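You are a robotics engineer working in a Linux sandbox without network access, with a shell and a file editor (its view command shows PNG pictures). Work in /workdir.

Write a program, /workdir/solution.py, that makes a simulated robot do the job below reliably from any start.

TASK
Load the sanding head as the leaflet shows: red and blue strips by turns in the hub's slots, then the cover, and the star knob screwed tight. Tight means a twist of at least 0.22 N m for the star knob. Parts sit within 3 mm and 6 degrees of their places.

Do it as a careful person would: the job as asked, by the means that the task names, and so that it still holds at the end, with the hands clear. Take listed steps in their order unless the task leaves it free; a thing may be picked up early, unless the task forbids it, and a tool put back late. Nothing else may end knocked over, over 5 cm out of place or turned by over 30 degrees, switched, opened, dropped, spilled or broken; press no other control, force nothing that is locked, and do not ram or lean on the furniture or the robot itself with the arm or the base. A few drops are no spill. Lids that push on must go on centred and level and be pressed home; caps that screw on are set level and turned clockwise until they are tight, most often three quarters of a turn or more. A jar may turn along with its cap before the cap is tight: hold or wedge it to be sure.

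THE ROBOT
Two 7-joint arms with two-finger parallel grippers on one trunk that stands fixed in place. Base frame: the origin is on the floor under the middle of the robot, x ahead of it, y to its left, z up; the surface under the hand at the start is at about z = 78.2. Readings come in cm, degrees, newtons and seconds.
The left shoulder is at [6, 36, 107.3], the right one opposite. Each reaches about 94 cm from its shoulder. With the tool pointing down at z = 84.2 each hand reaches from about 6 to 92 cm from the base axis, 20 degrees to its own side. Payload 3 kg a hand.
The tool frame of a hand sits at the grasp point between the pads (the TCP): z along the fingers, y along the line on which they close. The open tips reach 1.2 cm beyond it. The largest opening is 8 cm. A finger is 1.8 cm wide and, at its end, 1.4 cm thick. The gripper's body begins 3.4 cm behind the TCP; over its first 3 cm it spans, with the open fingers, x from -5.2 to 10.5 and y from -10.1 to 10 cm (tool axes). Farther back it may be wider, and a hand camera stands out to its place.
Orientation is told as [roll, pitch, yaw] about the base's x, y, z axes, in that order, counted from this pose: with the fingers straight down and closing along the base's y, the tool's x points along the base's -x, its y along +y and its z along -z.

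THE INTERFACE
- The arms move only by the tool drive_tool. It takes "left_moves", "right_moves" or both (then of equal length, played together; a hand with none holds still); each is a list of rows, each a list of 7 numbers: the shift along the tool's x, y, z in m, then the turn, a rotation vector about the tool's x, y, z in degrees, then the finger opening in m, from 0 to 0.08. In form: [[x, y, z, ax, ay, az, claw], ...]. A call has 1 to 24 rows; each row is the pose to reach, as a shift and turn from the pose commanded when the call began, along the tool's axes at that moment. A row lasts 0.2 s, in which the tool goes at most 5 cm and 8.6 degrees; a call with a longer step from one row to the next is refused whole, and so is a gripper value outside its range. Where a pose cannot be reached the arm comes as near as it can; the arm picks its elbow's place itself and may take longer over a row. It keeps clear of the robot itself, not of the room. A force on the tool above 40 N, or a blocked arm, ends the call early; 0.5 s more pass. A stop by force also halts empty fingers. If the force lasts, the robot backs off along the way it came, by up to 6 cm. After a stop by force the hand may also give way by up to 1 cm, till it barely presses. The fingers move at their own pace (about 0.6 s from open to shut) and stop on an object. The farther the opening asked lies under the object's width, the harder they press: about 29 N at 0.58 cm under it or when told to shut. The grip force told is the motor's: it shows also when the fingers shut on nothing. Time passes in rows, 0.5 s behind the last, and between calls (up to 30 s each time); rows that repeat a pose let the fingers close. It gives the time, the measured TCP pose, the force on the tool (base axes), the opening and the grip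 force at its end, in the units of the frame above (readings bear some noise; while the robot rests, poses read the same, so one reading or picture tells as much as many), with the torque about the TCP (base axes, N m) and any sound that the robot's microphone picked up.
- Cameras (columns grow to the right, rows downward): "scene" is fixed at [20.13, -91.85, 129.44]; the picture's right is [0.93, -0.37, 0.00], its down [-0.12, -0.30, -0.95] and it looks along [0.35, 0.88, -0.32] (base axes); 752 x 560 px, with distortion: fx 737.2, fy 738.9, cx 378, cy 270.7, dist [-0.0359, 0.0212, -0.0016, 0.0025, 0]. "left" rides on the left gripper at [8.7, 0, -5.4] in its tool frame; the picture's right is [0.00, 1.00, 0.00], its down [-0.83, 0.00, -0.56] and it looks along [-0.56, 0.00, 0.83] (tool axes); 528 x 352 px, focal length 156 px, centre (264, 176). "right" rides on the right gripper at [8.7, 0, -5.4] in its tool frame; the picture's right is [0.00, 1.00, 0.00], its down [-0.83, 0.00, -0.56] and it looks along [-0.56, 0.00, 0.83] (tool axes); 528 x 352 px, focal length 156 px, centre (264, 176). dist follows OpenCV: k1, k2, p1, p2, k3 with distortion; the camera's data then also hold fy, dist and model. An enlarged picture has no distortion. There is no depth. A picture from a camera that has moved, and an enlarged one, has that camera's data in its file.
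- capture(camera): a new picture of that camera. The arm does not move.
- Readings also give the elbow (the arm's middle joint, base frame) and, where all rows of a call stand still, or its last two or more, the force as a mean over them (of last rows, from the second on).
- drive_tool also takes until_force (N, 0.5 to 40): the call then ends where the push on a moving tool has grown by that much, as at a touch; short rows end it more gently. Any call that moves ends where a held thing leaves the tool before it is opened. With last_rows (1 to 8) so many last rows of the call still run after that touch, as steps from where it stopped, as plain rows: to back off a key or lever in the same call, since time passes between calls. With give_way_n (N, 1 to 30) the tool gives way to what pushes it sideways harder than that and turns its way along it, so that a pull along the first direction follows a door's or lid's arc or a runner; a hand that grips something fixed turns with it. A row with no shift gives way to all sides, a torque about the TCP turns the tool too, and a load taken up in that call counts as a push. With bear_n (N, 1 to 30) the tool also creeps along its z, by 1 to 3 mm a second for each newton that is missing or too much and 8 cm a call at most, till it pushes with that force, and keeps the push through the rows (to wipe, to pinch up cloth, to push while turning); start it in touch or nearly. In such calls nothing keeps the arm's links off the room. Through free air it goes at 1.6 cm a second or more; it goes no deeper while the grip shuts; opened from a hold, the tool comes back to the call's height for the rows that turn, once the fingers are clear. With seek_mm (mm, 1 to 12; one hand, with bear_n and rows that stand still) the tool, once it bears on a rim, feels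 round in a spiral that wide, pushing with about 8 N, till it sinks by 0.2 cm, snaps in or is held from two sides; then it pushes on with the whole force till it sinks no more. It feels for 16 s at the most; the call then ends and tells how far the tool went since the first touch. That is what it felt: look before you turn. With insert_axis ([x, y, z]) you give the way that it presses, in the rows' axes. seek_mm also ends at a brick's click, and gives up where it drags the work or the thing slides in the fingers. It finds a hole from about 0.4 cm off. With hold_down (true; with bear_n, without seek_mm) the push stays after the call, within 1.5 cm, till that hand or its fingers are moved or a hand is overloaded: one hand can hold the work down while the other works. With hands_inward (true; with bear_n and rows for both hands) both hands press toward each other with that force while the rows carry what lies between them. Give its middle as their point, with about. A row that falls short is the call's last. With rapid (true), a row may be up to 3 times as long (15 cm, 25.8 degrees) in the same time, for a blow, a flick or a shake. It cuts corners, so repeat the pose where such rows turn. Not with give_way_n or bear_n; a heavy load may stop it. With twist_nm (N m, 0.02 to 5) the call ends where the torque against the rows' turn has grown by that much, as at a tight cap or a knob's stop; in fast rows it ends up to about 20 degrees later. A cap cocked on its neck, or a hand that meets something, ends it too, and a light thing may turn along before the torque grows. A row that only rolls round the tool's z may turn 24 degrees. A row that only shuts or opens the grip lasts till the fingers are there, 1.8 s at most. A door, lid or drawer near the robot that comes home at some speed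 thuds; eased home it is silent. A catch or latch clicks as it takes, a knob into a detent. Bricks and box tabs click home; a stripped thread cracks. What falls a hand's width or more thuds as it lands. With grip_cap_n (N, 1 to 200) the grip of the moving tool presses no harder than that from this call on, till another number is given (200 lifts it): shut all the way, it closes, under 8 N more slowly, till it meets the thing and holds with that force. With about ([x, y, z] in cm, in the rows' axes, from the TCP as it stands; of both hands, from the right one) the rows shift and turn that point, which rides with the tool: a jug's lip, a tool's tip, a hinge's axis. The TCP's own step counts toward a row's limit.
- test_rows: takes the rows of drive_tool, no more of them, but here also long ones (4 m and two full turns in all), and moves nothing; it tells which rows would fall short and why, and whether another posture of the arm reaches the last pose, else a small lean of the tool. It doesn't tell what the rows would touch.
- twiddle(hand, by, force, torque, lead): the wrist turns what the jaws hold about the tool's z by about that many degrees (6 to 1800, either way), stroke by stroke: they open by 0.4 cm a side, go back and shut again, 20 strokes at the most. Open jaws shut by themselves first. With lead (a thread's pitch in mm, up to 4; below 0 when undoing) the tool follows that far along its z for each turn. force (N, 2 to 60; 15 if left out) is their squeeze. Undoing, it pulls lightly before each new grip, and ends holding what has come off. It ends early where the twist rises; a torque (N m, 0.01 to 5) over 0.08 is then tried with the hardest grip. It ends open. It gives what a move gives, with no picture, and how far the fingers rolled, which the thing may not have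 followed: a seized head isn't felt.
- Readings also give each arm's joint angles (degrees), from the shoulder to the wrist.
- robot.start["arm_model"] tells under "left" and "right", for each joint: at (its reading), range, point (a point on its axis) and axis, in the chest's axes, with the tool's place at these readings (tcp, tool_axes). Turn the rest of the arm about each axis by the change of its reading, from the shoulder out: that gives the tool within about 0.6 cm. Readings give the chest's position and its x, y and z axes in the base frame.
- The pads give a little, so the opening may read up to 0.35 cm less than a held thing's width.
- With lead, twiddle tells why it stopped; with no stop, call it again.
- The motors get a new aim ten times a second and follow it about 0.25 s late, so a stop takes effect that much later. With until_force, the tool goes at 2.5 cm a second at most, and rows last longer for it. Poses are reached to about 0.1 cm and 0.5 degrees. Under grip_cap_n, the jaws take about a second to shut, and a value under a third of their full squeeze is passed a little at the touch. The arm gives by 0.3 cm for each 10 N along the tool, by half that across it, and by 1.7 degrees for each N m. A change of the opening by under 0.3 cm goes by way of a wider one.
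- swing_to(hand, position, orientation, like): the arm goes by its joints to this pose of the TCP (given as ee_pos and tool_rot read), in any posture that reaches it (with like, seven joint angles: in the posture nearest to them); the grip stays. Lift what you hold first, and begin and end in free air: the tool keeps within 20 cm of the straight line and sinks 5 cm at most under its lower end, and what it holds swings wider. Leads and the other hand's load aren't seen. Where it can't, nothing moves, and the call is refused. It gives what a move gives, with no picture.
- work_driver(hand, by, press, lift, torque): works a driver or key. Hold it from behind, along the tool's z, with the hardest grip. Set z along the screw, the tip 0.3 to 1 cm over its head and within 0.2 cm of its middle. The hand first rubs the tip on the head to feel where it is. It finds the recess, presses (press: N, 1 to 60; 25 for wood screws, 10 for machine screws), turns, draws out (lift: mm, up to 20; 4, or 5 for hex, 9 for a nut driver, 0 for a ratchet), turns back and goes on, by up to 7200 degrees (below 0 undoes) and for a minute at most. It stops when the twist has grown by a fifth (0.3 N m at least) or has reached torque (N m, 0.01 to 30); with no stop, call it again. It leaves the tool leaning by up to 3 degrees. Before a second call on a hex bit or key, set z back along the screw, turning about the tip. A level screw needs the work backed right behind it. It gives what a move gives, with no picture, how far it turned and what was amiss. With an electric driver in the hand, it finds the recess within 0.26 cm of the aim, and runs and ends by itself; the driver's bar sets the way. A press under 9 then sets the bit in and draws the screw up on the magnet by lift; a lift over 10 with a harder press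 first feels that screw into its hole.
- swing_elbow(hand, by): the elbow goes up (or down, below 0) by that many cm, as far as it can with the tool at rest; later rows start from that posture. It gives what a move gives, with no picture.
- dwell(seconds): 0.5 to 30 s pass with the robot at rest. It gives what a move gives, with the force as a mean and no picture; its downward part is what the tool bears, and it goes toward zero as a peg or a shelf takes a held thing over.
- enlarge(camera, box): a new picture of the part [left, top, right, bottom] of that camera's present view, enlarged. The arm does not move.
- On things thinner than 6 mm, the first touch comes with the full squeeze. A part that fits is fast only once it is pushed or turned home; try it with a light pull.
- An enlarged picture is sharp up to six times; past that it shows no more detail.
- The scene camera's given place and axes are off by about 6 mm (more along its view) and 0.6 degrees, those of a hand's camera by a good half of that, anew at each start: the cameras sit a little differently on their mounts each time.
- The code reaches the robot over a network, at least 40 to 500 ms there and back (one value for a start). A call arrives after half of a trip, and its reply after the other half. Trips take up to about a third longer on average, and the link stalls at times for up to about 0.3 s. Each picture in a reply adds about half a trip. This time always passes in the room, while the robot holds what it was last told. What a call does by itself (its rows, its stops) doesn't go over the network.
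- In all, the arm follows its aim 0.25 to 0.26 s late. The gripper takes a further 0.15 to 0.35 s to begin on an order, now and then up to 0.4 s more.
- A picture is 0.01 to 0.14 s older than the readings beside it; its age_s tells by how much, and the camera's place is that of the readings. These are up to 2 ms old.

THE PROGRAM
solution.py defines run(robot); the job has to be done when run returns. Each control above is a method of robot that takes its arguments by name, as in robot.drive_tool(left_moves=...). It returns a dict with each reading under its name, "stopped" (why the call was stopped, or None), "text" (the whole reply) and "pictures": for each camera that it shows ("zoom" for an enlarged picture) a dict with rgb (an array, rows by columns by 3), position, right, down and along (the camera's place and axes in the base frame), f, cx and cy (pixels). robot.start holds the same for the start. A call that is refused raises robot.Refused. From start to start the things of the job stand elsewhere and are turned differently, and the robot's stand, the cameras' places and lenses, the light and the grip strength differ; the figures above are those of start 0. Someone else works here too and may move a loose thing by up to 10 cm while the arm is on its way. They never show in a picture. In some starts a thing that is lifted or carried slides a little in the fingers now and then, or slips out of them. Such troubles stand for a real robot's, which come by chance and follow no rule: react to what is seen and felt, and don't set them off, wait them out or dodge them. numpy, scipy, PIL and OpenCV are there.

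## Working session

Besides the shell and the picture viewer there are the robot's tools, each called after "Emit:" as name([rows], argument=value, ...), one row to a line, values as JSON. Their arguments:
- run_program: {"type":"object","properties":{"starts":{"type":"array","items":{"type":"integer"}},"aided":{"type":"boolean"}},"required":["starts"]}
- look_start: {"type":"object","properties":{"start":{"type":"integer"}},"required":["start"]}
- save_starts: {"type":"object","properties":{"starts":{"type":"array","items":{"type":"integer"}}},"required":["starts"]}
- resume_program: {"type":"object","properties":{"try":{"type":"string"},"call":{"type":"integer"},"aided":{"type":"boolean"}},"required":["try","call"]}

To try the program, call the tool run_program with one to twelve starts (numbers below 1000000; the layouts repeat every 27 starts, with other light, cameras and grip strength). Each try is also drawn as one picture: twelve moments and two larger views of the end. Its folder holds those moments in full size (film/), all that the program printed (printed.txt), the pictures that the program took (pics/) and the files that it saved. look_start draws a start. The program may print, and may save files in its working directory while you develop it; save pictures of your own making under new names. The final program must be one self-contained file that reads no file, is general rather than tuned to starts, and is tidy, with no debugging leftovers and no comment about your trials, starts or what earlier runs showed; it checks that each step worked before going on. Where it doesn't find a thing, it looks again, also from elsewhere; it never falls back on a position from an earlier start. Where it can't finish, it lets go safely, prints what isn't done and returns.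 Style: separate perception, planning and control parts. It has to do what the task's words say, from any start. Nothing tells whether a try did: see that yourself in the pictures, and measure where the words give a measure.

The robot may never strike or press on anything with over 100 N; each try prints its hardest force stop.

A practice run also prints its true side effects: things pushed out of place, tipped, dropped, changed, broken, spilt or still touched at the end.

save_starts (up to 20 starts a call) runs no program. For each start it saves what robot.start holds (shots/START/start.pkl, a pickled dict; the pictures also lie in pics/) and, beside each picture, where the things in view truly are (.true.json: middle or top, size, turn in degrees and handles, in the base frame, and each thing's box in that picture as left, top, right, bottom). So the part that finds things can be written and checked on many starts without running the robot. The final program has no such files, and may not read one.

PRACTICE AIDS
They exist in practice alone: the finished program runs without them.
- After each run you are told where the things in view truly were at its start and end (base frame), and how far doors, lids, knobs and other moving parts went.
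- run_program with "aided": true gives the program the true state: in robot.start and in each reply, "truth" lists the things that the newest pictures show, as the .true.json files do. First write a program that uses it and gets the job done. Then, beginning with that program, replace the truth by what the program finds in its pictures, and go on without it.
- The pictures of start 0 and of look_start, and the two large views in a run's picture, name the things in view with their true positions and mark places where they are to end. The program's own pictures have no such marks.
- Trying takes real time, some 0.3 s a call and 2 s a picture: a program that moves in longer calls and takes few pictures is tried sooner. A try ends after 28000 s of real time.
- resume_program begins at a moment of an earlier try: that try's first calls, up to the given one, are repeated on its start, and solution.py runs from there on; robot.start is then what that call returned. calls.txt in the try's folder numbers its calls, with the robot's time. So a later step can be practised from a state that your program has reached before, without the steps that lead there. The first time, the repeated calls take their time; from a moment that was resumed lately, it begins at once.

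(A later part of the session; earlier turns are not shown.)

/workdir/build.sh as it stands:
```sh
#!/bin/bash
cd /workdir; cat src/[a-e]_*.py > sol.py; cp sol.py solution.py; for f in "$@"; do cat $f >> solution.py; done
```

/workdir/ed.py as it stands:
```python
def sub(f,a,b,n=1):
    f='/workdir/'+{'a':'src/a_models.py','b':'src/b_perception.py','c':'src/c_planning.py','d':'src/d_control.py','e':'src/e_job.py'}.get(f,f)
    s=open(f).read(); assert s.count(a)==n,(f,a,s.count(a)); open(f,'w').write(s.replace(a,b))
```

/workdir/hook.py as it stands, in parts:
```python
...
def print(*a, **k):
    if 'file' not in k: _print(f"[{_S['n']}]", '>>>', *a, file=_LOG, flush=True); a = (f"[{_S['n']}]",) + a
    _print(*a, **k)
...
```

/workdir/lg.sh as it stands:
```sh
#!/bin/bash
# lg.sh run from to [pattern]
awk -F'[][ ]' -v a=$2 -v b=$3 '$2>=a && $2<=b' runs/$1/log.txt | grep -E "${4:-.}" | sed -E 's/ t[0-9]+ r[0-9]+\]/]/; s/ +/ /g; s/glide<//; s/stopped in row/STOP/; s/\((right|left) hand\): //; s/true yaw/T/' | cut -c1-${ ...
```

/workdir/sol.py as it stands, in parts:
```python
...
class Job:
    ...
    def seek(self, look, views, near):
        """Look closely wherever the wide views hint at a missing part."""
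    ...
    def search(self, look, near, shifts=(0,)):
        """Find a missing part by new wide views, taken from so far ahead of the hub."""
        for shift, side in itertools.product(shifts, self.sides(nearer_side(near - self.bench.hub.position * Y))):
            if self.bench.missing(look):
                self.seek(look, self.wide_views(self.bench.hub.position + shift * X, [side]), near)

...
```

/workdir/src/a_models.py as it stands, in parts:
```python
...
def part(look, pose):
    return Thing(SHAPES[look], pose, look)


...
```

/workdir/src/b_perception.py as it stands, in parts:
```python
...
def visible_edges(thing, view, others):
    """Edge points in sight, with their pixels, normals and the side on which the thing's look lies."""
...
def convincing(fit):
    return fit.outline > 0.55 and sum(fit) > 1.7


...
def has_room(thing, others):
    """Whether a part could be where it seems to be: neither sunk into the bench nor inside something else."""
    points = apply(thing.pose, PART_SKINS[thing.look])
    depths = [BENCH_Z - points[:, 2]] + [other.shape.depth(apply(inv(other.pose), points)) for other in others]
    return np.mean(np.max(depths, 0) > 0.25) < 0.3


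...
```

```bash
cd /workdir && cat > fits.py <<'E'
import re,sys,glob,collections,numpy as np
rows=collections.defaultdict(list)
for pat in sys.argv[1:]:
  for f in sorted(glob.glob(f'runs/{pat}/log.txt')):
    for l in open(f):
        m=re.search(r'\[(\d+) .*#(\d+) (\w+\+?) (\w+) .*\((\d\.\d+) (\d\.\d+) (\d\.\d+)\)',l)
        if m: rows[m[3],m[4]].append((sum(map(float,m.groups()[4:])),m.groups()[4:],f.split('/')[1],m[2]))
for k,v in sorted(rows.items()):
    if k[0].startswith('recog'): continue
    v.sort(); print(k,len(v),'med %.2f'%v[len(v)//2][0],' | '.join(f"{' '.join(x[1])} {x[2]}#{x[3]}" for x in v[:3]))
E
python fits.py 016_start2 016_start3 016_start7; W=200 ./lg.sh 016_start3 240 400 | grep -v "travel" | cut -c1-190
```

```text
('calibrate_on_hub', 'hub') 18 med 3.00 1.00 1.00 0.99 016_start3#2 | 1.00 1.00 1.00 016_start2#0 | 1.00 1.00 1.00 016_start2#1
('check_seat', 'blue') 30 med 2.79 0.82 0.80 1.00 016_start2#58 | 0.87 0.82 0.98 016_start7#86 | 0.86 0.82 1.00 016_start3#62
('check_seat', 'cove') 6 med 2.85 0.94 0.83 1.00 016_start7#97 | 0.97 0.82 0.99 016_start3#100 | 0.97 0.87 1.00 016_start2#96
('check_seat', 'red') 30 med 2.80 0.88 0.81 0.99 016_start7#87 | 0.88 0.81 1.00 016_start3#90 | 0.86 0.84 1.00 016_start2#86
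('check_seat', 'star') 12 med 2.82 0.18 0.23 0.10 016_start7#109 | 0.22 0.28 0.17 016_start7#100 | 0.89 0.89 1.00 016_start2#107
('sight', 'blue') 15 med 2.81 0.89 0.88 0.68 016_start3#64 | 0.78 0.78 1.00 016_start7#56 | 0.89 0.85 1.00 016_start7#61
('sight', 'cove') 3 med 2.93 1.00 0.92 1.00 016_start3#95 | 1.00 0.93 1.00 016_start2#91 | 1.00 0.94 1.00 016_start7#92
('sight', 'red') 15 med 2.69 0.72 0.80 1.00 016_start7#41 | 0.75 0.78 1.00 016_start7#36 | 0.76 0.79 1.00 016_start2#29
('sight', 'star') 2 med 2.94 0.97 0.94 0.99 016_start2#98 | 0.99 0.96 0.99 016_start3#102
('track_hub', 'cove') 15 med 2.79 0.93 0.81 0.91 016_start3#108 | 0.93 0.83 0.95 016_start2#104 | 0.93 0.80 1.00 016_start7#108
('track_hub', 'hub') 36 med 2.98 0.92 0.92 0.99 016_start3#36 | 0.95 0.95 1.00 016_start3#41 | 0.97 0.97 0.97 016_start2#57
('track_load', 'blue') 15 med 2.82 0.78 0.79 0.96 016_start2#56 | 0.79 0.82 1.00 016_start3#60 | 0.83 0.80 1.00 016_start7#72
('track_load', 'cove') 3 med 2.74 0.96 0.95 0.83 016_start7#93 | 0.94 0.90 0.90 016_start2#92 | 1.00 0.99 0.86 016_start3#96
('track_load', 'red') 15 med 2.67 0.59 0.62 0.62 016_start7#31 | 0.79 0.84 0.50 016_start2#45 | 0.90 0.90 0.80 016_start3#40
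('track_load', 'star') 2 med 2.76 0.85 0.83 1.00 016_start3#103 | 0.90 0.86 1.00 016_start2#99
('track_load+', 'red') 2 med 2.54 0.82 0.84 0.50 016_start2#46 | 0.82 0.84 0.88 016_start7#32
[240] feel<lower<insert l 18 [77.59, -0.12, 88.66] e [ 0.01 -0.04 0.37] w 2.73 F [-0.5, 0.2, 3.5] M [0.08, 0.0, 0.0] q7 3 elb 119 
[241] open_to<let_go<transfer l 1 [77.59, -0.11, 88.66] e [0. 0.01 0. ] w 4.24 F [-0.4, 0.7, -0.3] M [-0.02, 0.01, 0.02] q7 3 elb 119 
[242] withdraw<let_go l 5 [77.55, -0.09, 92.83] e [-0.04 0.01 -0.33] w 4.24 F [0.0, -0.2, -0.2] M [0.02, 0.03, -0.02] q7 2 elb 121 
[243] #98 check_seat cove [77.52 -0.09 87.65] yaw -90.0 tilt 0.1 (0.99 0.88 0.98) moved 0.06 0.1 | err [0.02 0.01 0.05] T -159.0 tilt 0
[249] #99 track_hub cove [77.56 -0.13 87.64] yaw -89.5 tilt 0.1 (0.98 0.81 0.99) moved 0.05 0.5 | err [ 0.06 -0.03 0.04] T -159.0 tilt 0
[249] #100 check_seat cove [77.55 -0.13 87.64] yaw -89.9 tilt 0.1 (0.97 0.82 0.99) moved 0.04 0.2 | err [ 0.05 -0.03 0.04] T -159.0 tilt 0
[249] PLAN #101 right w3.5 c0.0 star [ 71.44 -28.75 80.37] yaw -6.9 tilt 0.1 -> 11 lean 10/10 spare 16.7/4.2 roll -15/41 1s
[253] #102 sight star [ 71.42 -28.76 80.36] yaw 53.2 tilt 0.4 (0.99 0.96 0.99) moved 0.02 0.4 | err [-0.08 0.04 -0.04] T 53.0 tilt 0
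[254] feel<close_on<pick r 14 [71.41, -28.82, 81.31] e [ 0.01 -0.04 0.06] w 5.41 F [-0.5, -0.2, 0.4] M [0.01, 0.0, 0.01] q7 -85 elb 123 
[255] open_to<close_on<pick r 1 [71.42, -28.82, 81.31] e [0.01 0. 0. ] w 3.52 F [-0.4, -0.8, -0.2] M [0.0, 0.0, -0.01] q7 -85 elb 123 
[256] rise<pick r 4 [71.39, -28.83, 83.65] e [-0.03 -0.01 -0.06] w 3.52 F [-0.2, 0.8, -0.6] M [0.01, -0.01, -0.03] q7 -84 elb 124 
[258] #103 track_load star [77.42 -0.03 91.77] yaw 30.1 tilt 1.1 (0.85 0.83 1.00) moved 0.08 0.9 | err [ 0.02 0.07 -0.03] T 30.0 tilt 1
[258] #104 track_hub cove [77.51 -0.04 87.61] yaw -89.7 tilt 0.1 (0.94 0.88 0.99) moved 0.10 0.1 | err [0.01 0.06 0.01] T -159.0 tilt 0
[259] insert<put r 2 [77.51, -0.13, 92.14] e [-0.03 -0.04 -0. ] w 3.52 F [0.0, -0.6, -0.8] M [0.01, 0.01, 0.0] q7 -22 elb 117 
[260] feel<lower<insert r 13 [77.47, -0.06, 91.36] e [-0.07 0.03 1.02] w 3.52 F [-2.0, 1.7, -0.2] M [0.04, 0.0, -0.01] q7 -22 elb 116 STOP 7 the force on the to 
[261] feel<holds_fast<put r 11 [77.47, -0.06, 91.36] e [ 0. -0. -0.9] w 3.52 F [-1.6, 1.9, 0.1] M [0.08, 0.01, -0.04] q7 -22 elb 116 STOP 3 the force on the to 
[262] open_to<let_go<transfer r 1 [77.52, -0.16, 91.38] e [ 0.05 -0.1 0.02] w 5.39 F [-0.6, -0.5, -0.4] M [-0.01, -0.01, -0.01] q7 -23 elb 116 
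[263] withdraw<let_go r 5 [77.56, -0.14, 95.85] e [ 0.04 0.03 -0.03] w 5.39 F [-0.2, 0.2, 0.2] M [0.01, 0.01, -0.01] q7 -22 elb 118 
[264] #105 check_seat star [77.48 0.02 90.4 ] yaw -29.5 tilt 0.2 (0.97 0.93 1.00) moved 0.12 15.5 | err [-0.02 0.02 0. ] T 30.0 tilt 0
[270] #106 track_hub cove [77.53 -0.06 87.58] yaw -89.7 tilt 0.1 (0.98 0.84 1.00) moved 0.06 0.1 | err [ 0.03 0.04 -0.02] T -159.0 tilt 0
[270] #107 check_seat star [77.5 0.02 90.38] yaw -29.7 tilt 0.1 (0.95 0.92 1.00) moved 0.11 15.3 | err [ 0. 0.02 -0.02] T 30.0 tilt 0
[272] feel<screw_tight r 13 [77.62, -0.09, 91.27] e [ 0.09 -0.03 -0.01] w 5.37 F [0.0, 0.2, -0.2] M [-0.01, -0.01, 0.01] q7 -75 elb 111 
[273] spin_down<screw_tight r 0 [77.26, -0.29, 90.95] e w 5.42 F [-0.7, -0.6, 0.8] M [-0.02, 0.0, 0.0] q7 91 elb 111 
[274] spin_down<screw_tight r 0 [77.25, -0.15, 90.8] e w 5.42 F [0.0, 0.2, 0.2] M [0.02, 0.0, 0.03] q7 -32 elb 111 
[275] spin_down<screw_tight r 0 [77.24, -0.2, 90.58] e w 5.42 F [0.4, 0.3, 0.6] M [-0.03, -0.04, 0.0] q7 -23 elb 111 
[276] spin_down<screw_tight r 0 [77.4, -0.04, 90.52] e w 5.42 F [-0.2, -0.3, 0.1] M [-0.03, -0.02, -0.02] q7 -77 elb 111 the twist at the wrist rose to the torque asked fo 
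[277] open_to<screw_tight r 1 [77.4, -0.04, 90.52] e [0. 0. 0.] w 3.48 F [-0.1, 0.2, 0.3] M [-0.01, 0.0, 0.04] q7 -77 elb 111 
[278] tighten<screw_tight r 8 [77.4, -0.04, 90.52] e [0. 0. 0.] w 3.48 F [-4.2, -3.0, 18.7] M [-0.08, 0.12, 0.02] q7 -77 elb 111 
[279] tighten<screw_tight r 3 [77.4, -0.04, 90.5] e [ 0. 0. -0.02] w 3.48 F [-3.9, -1.0, 20.6] M [-0.17, 0.17, 0.09] q7 -75 elb 111 
[280] tighten<screw_tight r 3 [77.41, -0.04, 90.49] e [ 0.01 0. -0.01] w 3.48 F [-2.7, -2.3, 17.5] M [-0.07, 0.32, 0.1] q7 -73 elb 111 
[281] tighten<screw_tight r 3 [77.41, -0.04, 90.49] e [0. 0. 0.] w 3.48 F [-2.1, -1.8, 20.3] M [-0.07, 0.39, 0.08] q7 -71 elb 111 
[282] tighten<screw_tight r 3 [77.41, -0.03, 90.48] e [ 0. 0.01 -0.01] w 3.51 F [-4.3, -2.8, 21.0] M [-0.07, 0.22, 0.08] q7 -69 elb 111 
[283] tighten<screw_tight r 3 [77.39, -0.04, 90.48] e [-0.02 -0.01 0. ] w 3.49 F [-5.4, -2.3, 18.6] M [-0.03, 0.16, 0.15] q7 -68 elb 111 
[284] tighten<screw_tight r 3 [77.39, -0.04, 90.47] e [ 0. 0. -0.01] w 3.52 F [-7.5, -5.0, 21.2] M [0.06, 0.03, 0.19] q7 -65 elb 111 
[285] tighten<screw_tight r 3 [77.4, -0.03, 90.46] e [ 0.01 0.01 -0.01] w 3.52 F [-8.4, -4.5, 20.0] M [0.06, 0.07, 0.23] q7 -63 elb 111 
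[286] tighten<screw_tight r 3 [77.4, -0.03, 90.45] e [ 0. 0. -0.01] w 3.52 F [-5.1, -5.2, 19.2] M [0.15, 0.12, 0.24] q7 -61 elb 111 
[287] tighten<screw_tight r 3 [77.41, -0.03, 90.44] e [ 0.01 0. -0.01] w 3.52 F [-8.6, -4.1, 19.4] M [-0.39, -0.34, 0.32] q7 -59 elb 111 
[288] tighten<screw_tight r 3 [77.41, -0.02, 90.44] e [0. 0.01 0. ] w 3.52 F [-7.4, -5.9, 19.4] M [0.11, 0.14, 0.22] q7 -58 elb 111 
[289] tighten<screw_tight r 3 [77.42, -0.02, 90.44] e [0.01 0. 0. ] w 3.52 F [-7.4, -6.5, 20.3] M [0.12, 0.17, 0.21] q7 -55 elb 111 
[290] tighten<screw_tight r 3 [77.42, -0.02, 90.43] e [ 0. 0. -0.01] w 3.52 F [-7.1, -3.5, 20.1] M [-0.46, -0.35, 0.3] q7 -54 elb 111 
[291] tighten<screw_tight r 3 [77.43, -0.01, 90.43] e [0.01 0.01 0. ] w 3.52 F [-9.5, -2.7, 19.3] M [-0.3, -0.27, 0.43] q7 -52 elb 111 
[292] tighten<screw_tight r 3 [77.44, -0.01, 90.43] e [0.01 0. 0. ] w 3.52 F [-5.0, -0.9, 20.4] M [-0.55, -0.36, 0.5] q7 -50 elb 111 
[293] open_to<let_go<screw_tight r 1 [77.46, 0.0, 90.38] e [ 0.02 0.01 -0.05] w 5.39 F [0.7, -0.7, -0.2] M [0.02, 0.0, 0.01] q7 -50 elb 111 
[294] withdraw<let_go r 5 [77.42, -0.01, 93.7] e [ 0.06 -0.07 -1.18] w 5.39 F [0.9, 0.3, 0.1] M [0.0, 0.02, -0.04] q7 -48 elb 112 
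[300] #108 track_hub cove [77.44 -0.08 87.6 ] yaw -88.3 tilt 0.1 (0.93 0.81 0.91) moved 0.11 1.6 | err [ 0.04 0.02 -0. ] T -164.0 tilt 0
[300] #109 check_seat star [77.42 -0.02 89.63] yaw -58.8 tilt 0.1 (0.91 0.91 1.00) moved 0.09 1.3 | err [ 0.02 0.08 -0.07] T 1.0 tilt 0
[306] #110 track_hub cove [77.44 -0.07 87.59] yaw -89.6 tilt 0.1 (0.96 0.87 1.00) moved 0.05 0.3 | err [ 0.04 0.03 -0.01] T -164.0 tilt 0
[306] #111 check_seat star [77.42 -0.02 89.62] yaw -58.8 tilt 0.1 (0.93 0.92 1.00) moved 0.09 1.3 | err [ 0.02 0.08 -0.08] T 1.0 tilt 0
[309] raise_elbow<park<finish r 0 [41.98, -50.06, 104.19] e w 8.0 F [0.5, -0.1, -0.6] M [0.01, 0.01, 0.03] q7 2 elb 138 SHORT 
[309] >>> Done: all parts are home, and the star knob is tightened to 0.44 N m.
[309] mounts [('left', array([0.3 , 0.03, 0.06]), array([-0.14, -0.2 , 0.06])), ('right', array([-0.08, -0.16, -0.42]), array([-0.18, -0.05, -0.3 ]))]
[309] >>> calls 309 robot s 1052.9 real s 1350
```

```bash
cd /workdir && grep -n "def has_room" -A 18 src/b_perception.py && grep -n "def convincing" -A 2 src/b_perception.py && tail -22 src/c_planning.py && ls runs | tail -5
```

```text
346:def has_room(thing, others):
347-    """Whether a part could be where it seems to be: neither sunk into the bench nor inside something else."""
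348-    points = apply(thing.pose, PART_SKINS[thing.look])
349-    depths = [BENCH_Z - points[:, 2]] + [other.shape.depth(apply(inv(other.pose), points)) for other in others]
350-    return np.mean(np.max(depths, 0) > 0.25) < 0.3
351-
352-
353-def recognise(look, views, others, place):
354-    """The part that close views show near a place, in whatever attitude; or None."""
355-    guesses = pose_guesses(look, views, others, place, all_attitudes(look), (2.4, 2.4, 2.1), 40, cell=0.3)
356-    attitudes = [frame(rotation=guess.pose[:3, :3]) for guess in guesses]
357-    guesses = pose_guesses(look, views, others, guesses[0].position, attitudes, (0.9, 0.9, 0.9), 5, cell=0.15)
358-    thing, _ = best_fit(guesses, views, others)
359-    thing, _ = best_fit(lookalikes(thing), views, others)
360-    thing, fit = track(thing, views, others, FREE, MISJUDGED, thing.pose)
361-    return thing if convincing(fit) and has_room(thing, others) else None
362-
363-
364-def standing_strips(views, hub):
190:def convincing(fit):
191-    return fit.outline > 0.55 and sum(fit) > 1.7
192-


def shut_in(bench, thing):
    """Whether no hand could take a part up any more once the slots are filled."""
    later = copy.copy(bench)
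    later.fitted = {slot: SEATS[slot].pose for slot in range(SLOTS)}
    return np.isinf(access_to(later, thing, ordinary_grasps(thing.look)).costs).all()


def next_action(bench, looks):
    """What to do next for the loose parts of these looks, or None.

    The looks take their turns in order, but parts that have fallen or would be shut in go first, while there is room.
    """
    looks = [look for look in looks if bench.open_seats(look) and bench.loose_parts(look)]
    moves = [move for look in looks for move in first_moves(bench, look)]
    for thing in itertools.chain(*map(bench.loose_parts, looks)):
        move = next((move for move in moves if move.thing is thing), None)
        action = (move if shut_in(bench, thing) else None) if in_pocket(thing) else move or drag_clear(bench, thing)
        if action:
            return action
    return moves[0] if moves else None
015_start9
016_start16
016_start2
016_start3
016_start7
```

```bash
cd /workdir && python - <<'E'
from ed import sub
sub('b','return fit.outline > 0.55 and sum(fit) > 1.7','return fit.outline > 0.55 and fit.edges > 0.45 and sum(fit) > 1.7')
sub('b','''def recognise(look,''','''def in_sight(thing, views, others):
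    """Whether enough of a part shows to go by."""
    shown, at_best = (sum(len(visible_edges(thing, view, hiding)[0]) for view in views) for hiding in (others, []))
    return shown > 0.2 * at_best


def recognise(look,''')
sub('b','if convincing(fit) and has_room(thing, others) else None','if convincing(fit) and has_room(thing, others) and in_sight(thing, views, others) else None')
sub('e','''    def seek(self, look, views, near):
        """Look closely wherever the wide views hint at a missing part."""''','''    def seek(self, look, views, near, radius):
        """Look closely wherever the wide views hint at a missing part, first within a radius of a point."""''')
sub('e','(norm((place - near)[:2]) / 20) ** 2)','(norm((place - near)[:2]) / radius) ** 4)')
sub('e','self.seek(look, views, bench.hub.position)','self.seek(look, views, bench.hub.position, WORK_RADIUS)')
sub('e','def search(self, look, near, shifts=(0,)):','def search(self, look, near, radius, shifts=(0,)):')
sub('e','shift * X, [side]), near)','shift * X, [side]), near, radius)')
sub('e','self.search(look, self.lost_at.pop(look))','self.search(look, self.lost_at.pop(look), STRAY_RADIUS)')
sub('e','self.search(look, bench.hub.position, shifts','self.search(look, bench.hub.position, WORK_RADIUS, shifts')
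sub('e','''SEATED = 0.2 ''','''WORK_RADIUS = 40.0           # the parts are laid out within about this distance of the hub
STRAY_RADIUS = 20.0          # a lost part is sought first within this distance of where it was
SEATED = 0.2 ''')
E
./build.sh hook.py; python -c "import solution" && rm -f log.txt
```

```text
(no output)
```

Emit:
run_program(starts=[27,28,31,32,34,35,36,40,41,43,44,48], aided=true)

```text
start 27: the simulator could not run this start; take another

start 28: the simulator could not run this start; take another

start 31: the program ran to its end; ended at 1019 s after 272 calls; force stops 0; side effects: none; picture: runs/017_start31/film.png
truly, at the start (base frame, cm): red sanding strip middle [61.8, 25.7, 81.6], turned -95.0 degrees; blue sanding strip middle [66.4, 25.3, 81.6], turned -95.0 degrees; red sanding strip middle [75.6, 24.6, 81.6], turned -95.0 degrees; blue sanding strip middle [71.0, 24.9, 81.6], turned -95.0 degrees; red sanding strip middle [66.9, -5.3, 81.6], turned -89.0 degrees; blue sanding strip middle [80.2, 24.2, 81.6], turned -95.0 degrees; red sanding strip middle [71.5, -5.2, 81.6], turned -89.0 degrees; blue sanding strip middle [62.3, -5.3, 81.6], turned -89.0 degrees; red sanding strip middle [76.1, -5.2, 81.6], turned -89.0 degrees; blue sanding strip middle [80.7, -5.1, 81.6], turned -89.0 degrees; hub cover middle [69.8, 34.6, 79.9], turned -95.0 degrees; star knob middle [67.3, -18.0, 80.4], turned 152.0 degrees; parts board middle [71.4, 29.4, 79.3], turned -95.0 degrees; parts board middle [71.5, -9.7, 79.3], turned -89.0 degrees; rough wooden holder middle [68.5, 52.0, 81.4], turned -160.0 degrees; rough wooden holder middle [77.0, 54.0, 81.4], turned -162.0 degrees
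truly, at the end (base frame, cm): red sanding strip middle [69.4, 14.3, 84.2], turned 126.0 degrees; blue sanding strip middle [67.5, 11.6, 84.2], turned 162.0 degrees; red sanding strip middle [75.6, 14.3, 84.2], turned 54.0 degrees; blue sanding strip middle [72.5, 15.3, 84.2], turned 90.0 degrees; red sanding strip middle [67.5, 8.3, 84.2], turned -162.0 degrees; blue sanding strip middle [77.6, 11.6, 84.2], turned 18.0 degrees; red sanding strip middle [77.6, 8.3, 84.2], turned -18.0 degrees; blue sanding strip middle [69.4, 5.7, 84.2], turned -126.0 degrees; red sanding strip middle [72.5, 4.7, 84.2], turned -90.0 degrees; blue sanding strip middle [75.6, 5.7, 84.2], turned -54.0 degrees; hub cover middle [72.6, 10.0, 87.6], turned -107.0 degrees; star knob middle [72.5, 10.0, 89.7], turned 67.0 degrees; rough wooden holder middle [68.5, 52.0, 81.4], turned -160.0 degrees; speed dial middle [73.9, -36.8, 80.7], turned to 90.0 degrees (shut 0.0, open 180.0); rough wooden holder middle [77.0, 54.0, 81.4], turned -162.0 degrees; parts board middle [71.4, 29.4, 79.3], turned -95.0 degrees
truly, parts that move: grinder switch slides from 0 (shut) to 12 (open) mm: -0 at the start, -0 to -0 on the way, -0 at the end; speed dial turns from 0 (shut) to 180 (open) degrees: 90 at the start, 90 to 90 on the way, 90 at the end
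[272] Done: all parts are home, and the star knob is tightened to 0.41 N m.
[272] calls 272 robot s 1019.2 real s 2773

start 32: the simulator could not run this start; take another

start 34: the program ran to its end; ended at 1307 s after 323 calls; force stops 0; side effects: none; picture: runs/017_start34/film.png
truly, at the start (base frame, cm): red sanding strip middle [60.4, 11.6, 81.6], turned -92.0 degrees; blue sanding strip middle [65.0, 11.4, 81.6], turned -92.0 degrees; red sanding strip middle [74.2, 11.0, 81.6], turned -92.0 degrees; blue sanding strip middle [69.6, 11.2, 81.6], turned -92.0 degrees; red sanding strip middle [61.8, -19.1, 81.6], turned -92.0 degrees; blue sanding strip middle [78.8, 10.8, 81.6], turned -92.0 degrees; red sanding strip middle [66.4, -19.3, 81.6], turned -92.0 degrees; blue sanding strip middle [57.2, -19.0, 81.6], turned -92.0 degrees; red sanding strip middle [71.0, -19.5, 81.6], turned -92.0 degrees; blue sanding strip middle [75.6, -19.6, 81.6], turned -92.0 degrees; hub cover middle [63.1, 20.7, 79.9], turned 90.0 degrees; star knob middle [58.6, -35.6, 79.7], turned 137.0 degrees; rough wooden holder middle [63.5, 37.0, 81.4], turned -160.0 degrees; parts board middle [66.3, -23.8, 79.3], turned -92.0 degrees; parts board middle [69.8, 15.7, 79.3], turned -92.0 degrees; rough wooden holder middle [72.0, 39.0, 81.4], turned -162.0 degrees
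truly, at the end (base frame, cm): red sanding strip middle [64.6, -0.6, 84.2], turned 126.0 degrees; blue sanding strip middle [62.6, -3.3, 84.2], turned 162.0 degrees; red sanding strip middle [70.8, -0.7, 84.2], turned 54.0 degrees; blue sanding strip middle [67.6, 0.4, 84.2], turned 90.0 degrees; red sanding strip middle [62.6, -6.6, 84.2], turned -162.0 degrees; blue sanding strip middle [72.7, -3.3, 84.2], turned 18.0 degrees; red sanding strip middle [67.6, -10.2, 84.2], turned -90.0 degrees; blue sanding strip middle [64.5, -9.2, 84.2], turned -126.0 degrees; red sanding strip middle [72.7, -6.6, 84.2], turned -18.0 degrees; blue sanding strip middle [70.7, -9.2, 84.2], turned -54.0 degrees; hub cover middle [67.7, -5.0, 87.6], turned 70.0 degrees; star knob middle [67.6, -4.9, 89.7], turned 173.0 degrees; rough wooden holder middle [63.5, 37.0, 81.4], turned -160.0 degrees; speed dial middle [68.9, -51.8, 80.7], turned to 90.0 degrees (shut 0.0, open 180.0); rough wooden holder middle [70.0, 54.0, 81.4], turned -110.0 degrees; rough wooden holder middle [72.0, 39.0, 81.4], turned -162.0 degrees
truly, parts that move: grinder switch slides from 0 (shut) to 12 (open) mm: -0 at the start, -0 to -0 on the way, -0 at the end; speed dial turns from 0 (shut) to 180 (open) degrees: 90 at the start, 90 to 90 on the way, 90 at the end
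[323] Done: all parts are home, and the star knob is tightened to 0.38 N m.
[323] calls 323 robot s 1306.9 real s 3286

start 35: the simulator could not run this start; take another

start 36: the program ran to its end; ended at 1040 s after 287 calls; force stops 0; side effects: none; picture: runs/017_start36/film.png
truly, at the start (base frame, cm): red sanding strip middle [59.1, 19.9, 81.6], turned -92.0 degrees; blue sanding strip middle [63.7, 19.7, 81.6], turned -92.0 degrees; red sanding strip middle [72.9, 19.4, 81.6], turned -92.0 degrees; blue sanding strip middle [68.3, 19.6, 81.6], turned -92.0 degrees; red sanding strip middle [61.1, -13.4, 81.6], turned -73.0 degrees; blue sanding strip middle [77.5, 19.2, 81.6], turned -92.0 degrees; red sanding strip middle [65.5, -12.0, 81.6], turned -73.0 degrees; blue sanding strip middle [56.7, -14.7, 81.6], turned -73.0 degrees; red sanding strip middle [69.9, -10.6, 81.6], turned -73.0 degrees; blue sanding strip middle [74.3, -9.3, 81.6], turned -73.0 degrees; hub cover middle [62.4, 30.0, 79.9], turned 43.0 degrees; star knob middle [64.7, -20.0, 80.4], turned -115.0 degrees; parts board middle [66.8, -16.3, 79.3], turned -73.0 degrees; parts board middle [68.5, 24.1, 79.3], turned -92.0 degrees; slotted hub middle [67.5, 5.0, 83.8], turned -90.0 degrees; rough wooden holder middle [63.5, 47.0, 81.4], turned -160.0 degrees
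truly, at the end (base frame, cm): red sanding strip middle [72.5, 3.3, 84.2], turned -18.0 degrees; blue sanding strip middle [62.5, 6.6, 84.2], turned 162.0 degrees; red sanding strip middle [70.6, 9.3, 84.2], turned 54.0 degrees; blue sanding strip middle [72.6, 6.6, 84.2], turned 18.0 degrees; red sanding strip middle [62.5, 3.4, 84.2], turned -162.0 degrees; blue sanding strip middle [67.5, 10.3, 84.2], turned 90.0 degrees; red sanding strip middle [64.4, 9.3, 84.2], turned 126.0 degrees; blue sanding strip middle [64.4, 0.7, 84.2], turned -126.0 degrees; red sanding strip middle [67.5, -0.3, 84.2], turned -90.0 degrees; blue sanding strip middle [70.6, 0.7, 84.2], turned -54.0 degrees; hub cover middle [67.5, 4.9, 87.6], turned 13.0 degrees; star knob middle [67.5, 5.0, 89.7], turned -115.0 degrees; rough wooden holder middle [63.5, 47.0, 81.4], turned -160.0 degrees; speed dial middle [68.9, -41.8, 80.7], turned to 90.0 degrees (shut 0.0, open 180.0); rough wooden holder middle [72.0, 49.0, 81.4], turned -162.0 degrees; rough wooden holder middle [70.0, 64.0, 81.4], turned -110.0 degrees
truly, parts that move: grinder switch slides from 0 (shut) to 12 (open) mm: -0 at the start, -0 to -0 on the way, -0 at the end; speed dial turns from 0 (shut) to 180 (open) degrees: 90 at the start, 90 to 90 on the way, 90 at the end
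[287] Done: all parts are home, and the star knob is tightened to 0.38 N m.
[287] calls 287 robot s 1040.3 real s 2781

start 40: the program ran to its end; ended at 1189 s after 296 calls; force stops 0; side effects: none; picture: runs/017_start40/film.png
truly, at the start (base frame, cm): red sanding strip middle [58.4, 14.4, 81.6], turned -92.0 degrees; blue sanding strip middle [63.0, 14.2, 81.6], turned -92.0 degrees; red sanding strip middle [72.2, 13.9, 81.6], turned -92.0 degrees; blue sanding strip middle [67.6, 14.0, 81.6], turned -92.0 degrees; red sanding strip middle [61.6, -15.5, 81.6], turned -85.0 degrees; blue sanding strip middle [76.8, 13.7, 81.6], turned -92.0 degrees; red sanding strip middle [66.2, -15.1, 81.6], turned -85.0 degrees; blue sanding strip middle [57.1, -15.9, 81.6], turned -85.0 degrees; red sanding strip middle [70.8, -14.6, 81.6], turned -85.0 degrees; blue sanding strip middle [75.4, -14.2, 81.6], turned -85.0 degrees; hub cover middle [61.3, 25.3, 79.9], turned 139.0 degrees; star knob middle [64.1, -32.3, 79.7], turned -163.0 degrees; parts board middle [67.8, 18.5, 79.3], turned -92.0 degrees; rough wooden holder middle [63.5, 42.0, 81.4], turned -160.0 degrees; parts board middle [66.6, -19.5, 79.3], turned -85.0 degrees; rough wooden holder middle [72.0, 44.0, 81.4], turned -162.0 degrees
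truly, at the end (base frame, cm): red sanding strip middle [64.4, 4.3, 84.2], turned 126.0 degrees; blue sanding strip middle [62.5, 1.6, 84.2], turned 162.0 degrees; red sanding strip middle [70.7, 4.2, 84.2], turned 54.0 degrees; blue sanding strip middle [67.5, 5.3, 84.2], turned 90.0 degrees; red sanding strip middle [62.5, -1.6, 84.2], turned -162.0 degrees; blue sanding strip middle [72.6, 1.6, 84.2], turned 18.0 degrees; red sanding strip middle [67.5, -5.3, 84.2], turned -90.0 degrees; blue sanding strip middle [64.4, -4.3, 84.2], turned -126.0 degrees; red sanding strip middle [72.6, -1.7, 84.2], turned -18.0 degrees; blue sanding strip middle [70.6, -4.3, 84.2], turned -54.0 degrees; hub cover middle [67.5, -0.1, 87.6], turned 122.0 degrees; star knob middle [67.5, 0.0, 89.7], turned -39.0 degrees; rough wooden holder middle [63.5, 42.0, 81.4], turned -160.0 degrees; speed dial middle [68.9, -46.8, 80.7], turned to 90.0 degrees (shut 0.0, open 180.0); rough wooden holder middle [70.0, 59.0, 81.4], turned -110.0 degrees; rough wooden holder middle [72.0, 44.0, 81.4], turned -162.0 degrees
truly, parts that move: grinder switch slides from 0 (shut) to 12 (open) mm: -0 at the start, -0 to -0 on the way, -0 at the end; speed dial turns from 0 (shut) to 180 (open) degrees: 90 at the start, 90 to 90 on the way, 90 at the end
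[296] Done: all parts are home, and the star knob is tightened to 0.40 N m.
[296] calls 296 robot s 1189.1 real s 2914

start 41: the program ran to its end; ended at 1107 s after 291 calls; force stops 0; side effects: none; picture: runs/017_start41/film.png
truly, at the start (base frame, cm): red sanding strip middle [67.0, 25.9, 81.6], turned -91.0 degrees; blue sanding strip middle [71.6, 25.8, 81.6], turned -91.0 degrees; red sanding strip middle [80.8, 25.6, 81.6], turned -91.0 degrees; blue sanding strip middle [76.2, 25.7, 81.6], turned -91.0 degrees; red sanding strip middle [69.9, -5.5, 81.6], turned -90.0 degrees; blue sanding strip middle [85.4, 25.5, 81.6], turned -91.0 degrees; red sanding strip middle [74.5, -5.5, 81.6], turned -90.0 degrees; blue sanding strip middle [65.3, -5.5, 81.6], turned -90.0 degrees; red sanding strip middle [79.1, -5.5, 81.6], turned -90.0 degrees; blue sanding strip middle [83.7, -5.5, 81.6], turned -90.0 degrees; hub cover middle [79.1, 35.9, 79.9], turned 22.0 degrees; star knob middle [81.7, -24.7, 79.5], turned -88.0 degrees; grinder switch middle [84.8, -34.6, 85.0], slid to -0.0 (shut 0.0, open 1.2); parts board middle [74.5, -10.0, 79.3], turned -90.0 degrees; speed dial middle [73.9, -36.8, 80.7], turned to 90.0 degrees (shut 0.0, open 180.0); angle grinder middle [81.4, -33.8, 81.6], turned -4.0 degrees
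truly, at the end (base frame, cm): red sanding strip middle [69.4, 14.3, 84.2], turned 126.0 degrees; blue sanding strip middle [67.5, 11.7, 84.2], turned 162.0 degrees; red sanding strip middle [75.6, 14.3, 84.2], turned 54.0 degrees; blue sanding strip middle [77.6, 11.6, 84.2], turned 18.0 degrees; red sanding strip middle [77.6, 8.3, 84.2], turned -18.0 degrees; blue sanding strip middle [72.5, 15.3, 84.2], turned 90.0 degrees; red sanding strip middle [67.5, 8.4, 84.2], turned -162.0 degrees; blue sanding strip middle [69.4, 5.7, 84.2], turned -126.0 degrees; red sanding strip middle [72.5, 4.7, 84.2], turned -90.0 degrees; blue sanding strip middle [75.6, 5.7, 84.2], turned -54.0 degrees; hub cover middle [72.6, 10.0, 87.6], turned 37.0 degrees; star knob middle [72.5, 10.0, 89.7], turned -6.0 degrees; rough wooden holder middle [68.5, 52.0, 81.4], turned -160.0 degrees; speed dial middle [73.9, -36.8, 80.7], turned to 90.0 degrees (shut 0.0, open 180.0); rough wooden holder middle [77.0, 54.0, 81.4], turned -162.0 degrees; rough wooden holder middle [75.0, 69.0, 81.4], turned -110.0 degrees
truly, parts that move: grinder switch slides from 0 (shut) to 12 (open) mm: -0 at the start, -0 to -0 on the way, -0 at the end; speed dial turns from 0 (shut) to 180 (open) degrees: 90 at the start, 90 to 90 on the way, 90 at the end; sanding pad turns from 0 (shut) to 360 (open) degrees: -0 at the start, -0 to -0 on the way, -0 at the end
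[291] Done: all parts are home, and the star knob is tightened to 0.40 N m.
[291] calls 291 robot s 1107.4 real s 2781

start 43: the simulator could not run this start; take another

start 44: the program ran to its end; ended at 1220 s after 332 calls; force stops 0; side effects: none; picture: runs/017_start44/film.png
truly, at the start (base frame, cm): red sanding strip middle [63.8, 10.3, 81.6], turned -92.0 degrees; blue sanding strip middle [68.4, 10.1, 81.6], turned -92.0 degrees; red sanding strip middle [77.6, 9.8, 81.6], turned -92.0 degrees; blue sanding strip middle [73.0, 10.0, 81.6], turned -92.0 degrees; red sanding strip middle [67.3, -21.9, 81.6], turned -80.0 degrees; blue sanding strip middle [82.2, 9.7, 81.6], turned -92.0 degrees; red sanding strip middle [71.8, -21.1, 81.6], turned -80.0 degrees; blue sanding strip middle [62.7, -22.7, 81.6], turned -80.0 degrees; red sanding strip middle [76.3, -20.3, 81.6], turned -80.0 degrees; blue sanding strip middle [80.8, -19.4, 81.6], turned -80.0 degrees; hub cover middle [69.9, 20.6, 79.9], turned -154.0 degrees; star knob middle [76.7, -38.7, 80.0], turned -169.0 degrees; parts board middle [73.2, 14.5, 79.3], turned -92.0 degrees; rough wooden holder middle [68.5, 37.0, 81.4], turned -160.0 degrees; rough wooden holder middle [77.0, 39.0, 81.4], turned -162.0 degrees; parts board middle [72.6, -25.5, 79.3], turned -80.0 degrees
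truly, at the end (base frame, cm): red sanding strip middle [69.4, -0.7, 84.2], turned 126.0 degrees; blue sanding strip middle [69.5, -9.2, 84.2], turned -126.0 degrees; red sanding strip middle [75.7, -0.7, 84.2], turned 54.0 degrees; blue sanding strip middle [67.5, -3.3, 84.2], turned 162.0 degrees; red sanding strip middle [67.5, -6.6, 84.2], turned -162.0 degrees; blue sanding strip middle [77.6, -3.3, 84.2], turned 18.0 degrees; red sanding strip middle [72.5, -10.3, 84.2], turned -90.0 degrees; blue sanding strip middle [72.6, 0.3, 84.2], turned 90.0 degrees; red sanding strip middle [77.6, -6.6, 84.2], turned -18.0 degrees; blue sanding strip middle [75.6, -9.3, 84.2], turned -54.0 degrees; hub cover middle [72.5, -4.9, 87.6], turned -140.0 degrees; star knob middle [72.6, -5.0, 89.7], turned -66.0 degrees; rough wooden holder middle [68.5, 37.0, 81.4], turned -160.0 degrees; speed dial middle [73.9, -51.8, 80.7], turned to 90.0 degrees (shut 0.0, open 180.0); rough wooden holder middle [75.0, 54.0, 81.4], turned -110.0 degrees; rough wooden holder middle [77.0, 39.0, 81.4], turned -162.0 degrees
truly, parts that move: grinder switch slides from 0 (shut) to 12 (open) mm: -0 at the start, -0 to -0 on the way, -0 at the end; speed dial turns from 0 (shut) to 180 (open) degrees: 90 at the start, 90 to 90 on the way, 90 at the end; sanding pad turns from 0 (shut) to 360 (open) degrees: -0 at the start, -0 to -0 on the way, -0 at the end
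[332] Done: all parts are home, and the star knob is tightened to 0.36 N m.
[332] calls 332 robot s 1219.4 real s 3088

start 48: the program ran to its end; ended at 967 s after 300 calls; force stops 0; side effects: none; picture: runs/017_start48/film.png
truly, at the start (base frame, cm): red sanding strip middle [69.5, 13.6, 81.6], turned -89.0 degrees; blue sanding strip middle [74.1, 13.7, 81.6], turned -89.0 degrees; red sanding strip middle [83.3, 13.8, 81.6], turned -89.0 degrees; blue sanding strip middle [78.7, 13.8, 81.6], turned -89.0 degrees; red sanding strip middle [71.8, -20.2, 81.6], turned -87.0 degrees; blue sanding strip middle [87.9, 13.9, 81.6], turned -89.0 degrees; red sanding strip middle [76.4, -20.0, 81.6], turned -87.0 degrees; blue sanding strip middle [67.2, -20.4, 81.6], turned -87.0 degrees; red sanding strip middle [81.0, -19.8, 81.6], turned -87.0 degrees; blue sanding strip middle [85.6, -19.6, 81.6], turned -87.0 degrees; hub cover middle [76.1, 25.6, 79.9], turned -134.0 degrees; star knob middle [79.2, -27.4, 80.4], turned -31.0 degrees; rough wooden holder middle [73.5, 42.0, 81.4], turned -160.0 degrees; parts board middle [78.7, 18.3, 79.3], turned -89.0 degrees; rough wooden holder middle [82.0, 44.0, 81.4], turned -162.0 degrees; slotted hub middle [77.5, 0.0, 83.8], turned -90.0 degrees
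truly, at the end (base frame, cm): red sanding strip middle [80.6, 4.3, 84.2], turned 54.0 degrees; blue sanding strip middle [77.4, 5.3, 84.2], turned 90.0 degrees; red sanding strip middle [82.5, -1.6, 84.2], turned -18.0 degrees; blue sanding strip middle [82.5, 1.6, 84.2], turned 18.0 degrees; red sanding strip middle [72.5, -1.7, 84.2], turned -162.0 degrees; blue sanding strip middle [72.4, 1.6, 84.2], turned 162.0 degrees; red sanding strip middle [74.3, 4.3, 84.2], turned 126.0 degrees; blue sanding strip middle [74.4, -4.3, 84.2], turned -126.0 degrees; red sanding strip middle [77.5, -5.3, 84.2], turned -90.0 degrees; blue sanding strip middle [85.2, -10.9, 80.8], turned 175.0 degrees; hub cover middle [76.2, 25.6, 79.9], turned -133.0 degrees; star knob middle [79.2, -27.4, 80.4], turned -31.0 degrees; rough wooden holder middle [73.5, 42.0, 81.4], turned -160.0 degrees; speed dial middle [78.9, -46.8, 80.7], turned to 90.0 degrees (shut 0.0, open 180.0)
truly, parts that move: speed dial turns from 0 (shut) to 180 (open) degrees: 90 at the start, 90 to 90 on the way, 90 at the end; grinder switch slides from 0 (shut) to 12 (open) mm: -0 at the start, -0 to -0 on the way, -0 at the end
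[298] Giving up: no way was found to go on.
[300] Not done: blue strip in slot 2, cover, star knob.
[300] calls 300 robot s 966.7 real s 2402
```

```bash
cd /workdir; ls runs | grep 017; W=210 ./lg.sh 017_start48 0 400 'PLAN|>>>' | tail -8; W=190 ./lg.sh 017_start48 205 262 | grep -v "travel<close_views\|travel<wide" | head -40
```

```text
017_start27
017_start28
017_start31
017_start32
017_start34
017_start35
017_start36
017_start40
017_start41
017_start43
017_start44
017_start48
[218] PLAN #72 DRAG right blue [83.52 -9.18 80.85] yaw 147.1 tilt 90.2 by [ 1.77 -1.77 0. ] lean 20 8s
[228] PLAN #77 left w5.2 c3.0 blue [87.94 13.88 81.55] yaw -89.3 tilt 0.2 -> 7 lean 20/20 spare 1.9/6.6 roll -67/53 4s STUCK ['blue [ 85.19 -10.87 80.85] yaw 138.1 tilt 90.2']
[244] PLAN #82 none (1, 2) STUCK ['blue [ 85.19 -10.87 80.85] yaw 138.1 tilt 90.2']
[270] PLAN #90 none (1, 2) STUCK ['blue [ 85.19 -10.84 80.85] yaw 172.9 tilt 90.1']
[298] PLAN #98 none (1, 2) STUCK ['blue [ 85.18 -10.87 80.87] yaw 145.8 tilt 90.2']
[298] >>> Giving up: no way was found to go on.
[300] >>> Not done: blue strip in slot 2, cover, star knob.
[300] >>> calls 300 robot s 966.7 real s 2402
[212] #67 places 2 [(0.4, 84.0, -9.5, 81.7)]
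[218] #68 recognise
[218] #69 recognise blue [83.52 -9.17 80.85] yaw 146.9 tilt 90.2 (0.97 0.89 1.00) moved 0.06 4.2 | err [0.02 0.13 0.05] T 116.0 tilt 90
[218] #70 recognise blue [83.52 -9.18 80.85] yaw 143.2 tilt 90.2 (0.97 0.89 1.00) moved 0.00 0.0 | err [0.02 0.12 0.05] T 116.0 tilt 90
[218] #71 recognise blue [83.52 -9.18 80.85] yaw 147.1 tilt 90.2 (0.97 0.89 1.00) moved 0.00 0.0 | err [0.02 0.12 0.05] T 116.0 tilt 90
[218] PLAN #72 DRAG right blue [83.52 -9.18 80.85] yaw 147.1 tilt 90.2 by [ 1.77 -1.77 0. ] lean 20 8s
[219] travel<drag r 7 [83.8, -9.53, 86.81] e [-0.13 -0.24 -0.04] w 0.02 F [0.6, -0.4, -0.7] M [0.02, 0.0, 0.06] q7 -121 elb 116 
[220] feel<drag r 21 [83.85, -9.29, 84.85] e [-0.08 -0. 1. ] w 0.02 F [0.1, 0.8, 0.3] M [0.01, -0.01, -0.02] q7 -121 elb 115 STOP 16 the force on the t 
[221] drag<drag r 12 [85.6, -10.95, 84.86] e [-0.02 0.11 0.01] w 0.02 F [-0.9, 1.1, 4.4] M [0.04, 0.02, -0.03] q7 -125 elb 113 
[222] withdraw<drag r 5 [85.7, -11.07, 89.0] e [ 0.1 -0.13 -0.36] w 0.02 F [-0.7, 0.0, 0.1] M [0.0, 0.04, -0.02] q7 -126 elb 115 
[228] #73 recognise
[228] #74 recognise blue [ 85.19 -10.87 80.85] yaw 139.7 tilt 90.2 (0.99 0.92 1.00) moved 0.09 4.0 | err [-0.01 0.03 0.05] T 175.0 tilt 90
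[228] #75 recognise blue [ 85.18 -10.87 80.85] yaw 144.6 tilt 90.2 (0.99 0.92 1.00) moved 0.00 0.0 | err [-0.02 0.03 0.05] T 175.0 tilt 90
[228] #76 recognise blue [ 85.19 -10.87 80.85] yaw 138.1 tilt 90.2 (0.99 0.92 1.00) moved 0.00 0.0 | err [-0.01 0.03 0.05] T 175.0 tilt 90
[228] PLAN #77 left w5.2 c3.0 blue [87.94 13.88 81.55] yaw -89.3 tilt 0.2 -> 7 lean 20/20 spare 1.9/6.6 roll -67/53 4s STUCK ['blue [ 85.19 -10.87 80.85] yaw 138.1 tilt 90.2']
[229] travel<park r 24 [48.68, -44.06, 104.38] e [0.24 0.04 0.18] w 7.99 F [0.3, -0.2, -0.2] M [0.0, 0.01, -0.04] q7 19 elb 140 
[230] travel<park r 5 [42.0, -50.05, 104.27] e [ 0. -0.05 0.07] w 7.99 F [0.4, -0.5, 0.5] M [0.01, -0.01, -0.02] q7 14 elb 139 
[231] travel<transfer l 24 [87.85, 14.04, 97.88] e [-0.09 0.16 0.16] w 6.08 F [-0.3, 0.3, 0.7] M [-0.02, 0.01, 0.0] q7 31 elb 118 
[232] travel<transfer l 4 [87.87, 13.82, 87.88] e [-0.07 -0.06 -0.22] w 6.08 F [-0.2, -0.5, -0.4] M [0.0, -0.04, -0.02] q7 33 elb 114 
[233] #78 sight blue [88.09 13.88 81.58] yaw -89.2 tilt 0.2 (0.99 0.90 0.92) moved 0.15 0.3 | err [-0.01 -0.02 -0.02] T -89.0 tilt 0
[234] feel<close_on<pick l 13 [88.21, 13.83, 83.76] e [ 0.11 -0.05 0.13] w 6.08 F [-0.5, 0.2, 0.3] M [0.02, -0.01, -0.01] q7 32 elb 110 
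[235] open_to<close_on<pick l 1 [88.22, 13.83, 83.79] e [0.01 0. 0.03] w 5.13 F [0.4, -0.4, -0.7] M [-0.04, -0.01, -0.02] q7 32 elb 110 
[236] rise<pick l 3 [88.2, 14.0, 86.24] e [-0.02 0.17 0.05] w 5.13 F [0.6, 0.5, 0.0] M [0.0, -0.01, -0.02] q7 32 elb 112 
[237] travel<put l 24 [72.41, 1.51, 92.66] e [ 0.03 -0.07 0.2 ] w 5.13 F [0.1, -0.3, -0.1] M [0.01, 0.02, 0.0] q7 -69 elb 118 
[238] travel<put l 1 [72.29, 1.45, 92.35] e [-0.09 -0.13 -0.11] w 5.13 F [0.9, 0.0, 0.2] M [0.0, 0.01, -0.02] q7 -69 elb 118 
[239] #79 track_load blue [72.32 1.55 90.18] yaw 161.9 tilt 0.4 (0.97 0.96 0.93) moved 0.07 0.4 | err [ 0.02 -0.05 0.08] T 162.0 tilt 1
[239] #80 track_hub hub [77.49 -0. 86.83] yaw -89.8 tilt 0.1 (0.97 0.97 1.00) moved 0.06 0.1 | err [-0.01 -0. 3.03] T -90.0 tilt 0
[240] insert<put l 2 [72.45, 1.58, 91.74] e [ 0.01 0.04 -0.03] w 5.13 F [-0.3, 0.3, -0.4] M [-0.01, 0.02, 0.01] q7 -69 elb 118 
[241] feel<lower<insert l 14 [72.41, 1.54, 88.72] e [-0.03 0. -0.1 ] w 5.13 F [-0.1, -0.3, -0.9] M [0.02, 0.0, 0.0] q7 -69 elb 116 
[242] open_to<let_go<transfer l 1 [72.41, 1.53, 88.75] e [ 0. -0.01 0.03] w 6.12 F [0.1, 1.4, -0.7] M [-0.01, 0.0, 0.01] q7 -69 elb 117 
[243] withdraw<let_go l 5 [72.43, 1.59, 93.27] e [0.04 0.05 0.02] w 6.12 F [0.4, 0.0, -0.6] M [-0.02, 0.0, 0.02] q7 -69 elb 119 
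[244] #81 check_seat blue [72.46 1.59 84.29] yaw 162.0 tilt 0.6 (0.98 0.90 1.00) moved 0.06 0.6 | err [ 0.06 -0.01 0.09] T 162.0 tilt 1
[244] PLAN #82 none (1, 2) STUCK ['blue [ 85.19 -10.87 80.85] yaw 138.1 tilt 90.2']
[250] #83 track_hub hub [77.48 -0.04 86.81] yaw -89.8 tilt 0.0 (1.00 1.00 1.00) moved 0.05 0.0 | err [-0.02 -0.04 3.01] T -90.0 tilt 0
[250] #84 check_seat blue [80.65 -4.32 89.23] yaw -60.9 tilt 0.1 (0.09 0.24 0.06) moved 0.19 7.1 | err [-1.85 -5.92 5.03] T 18.0 tilt 1
[262] #85 places 2 [(0.12, 85.5, -11.0, 81.7)]
```

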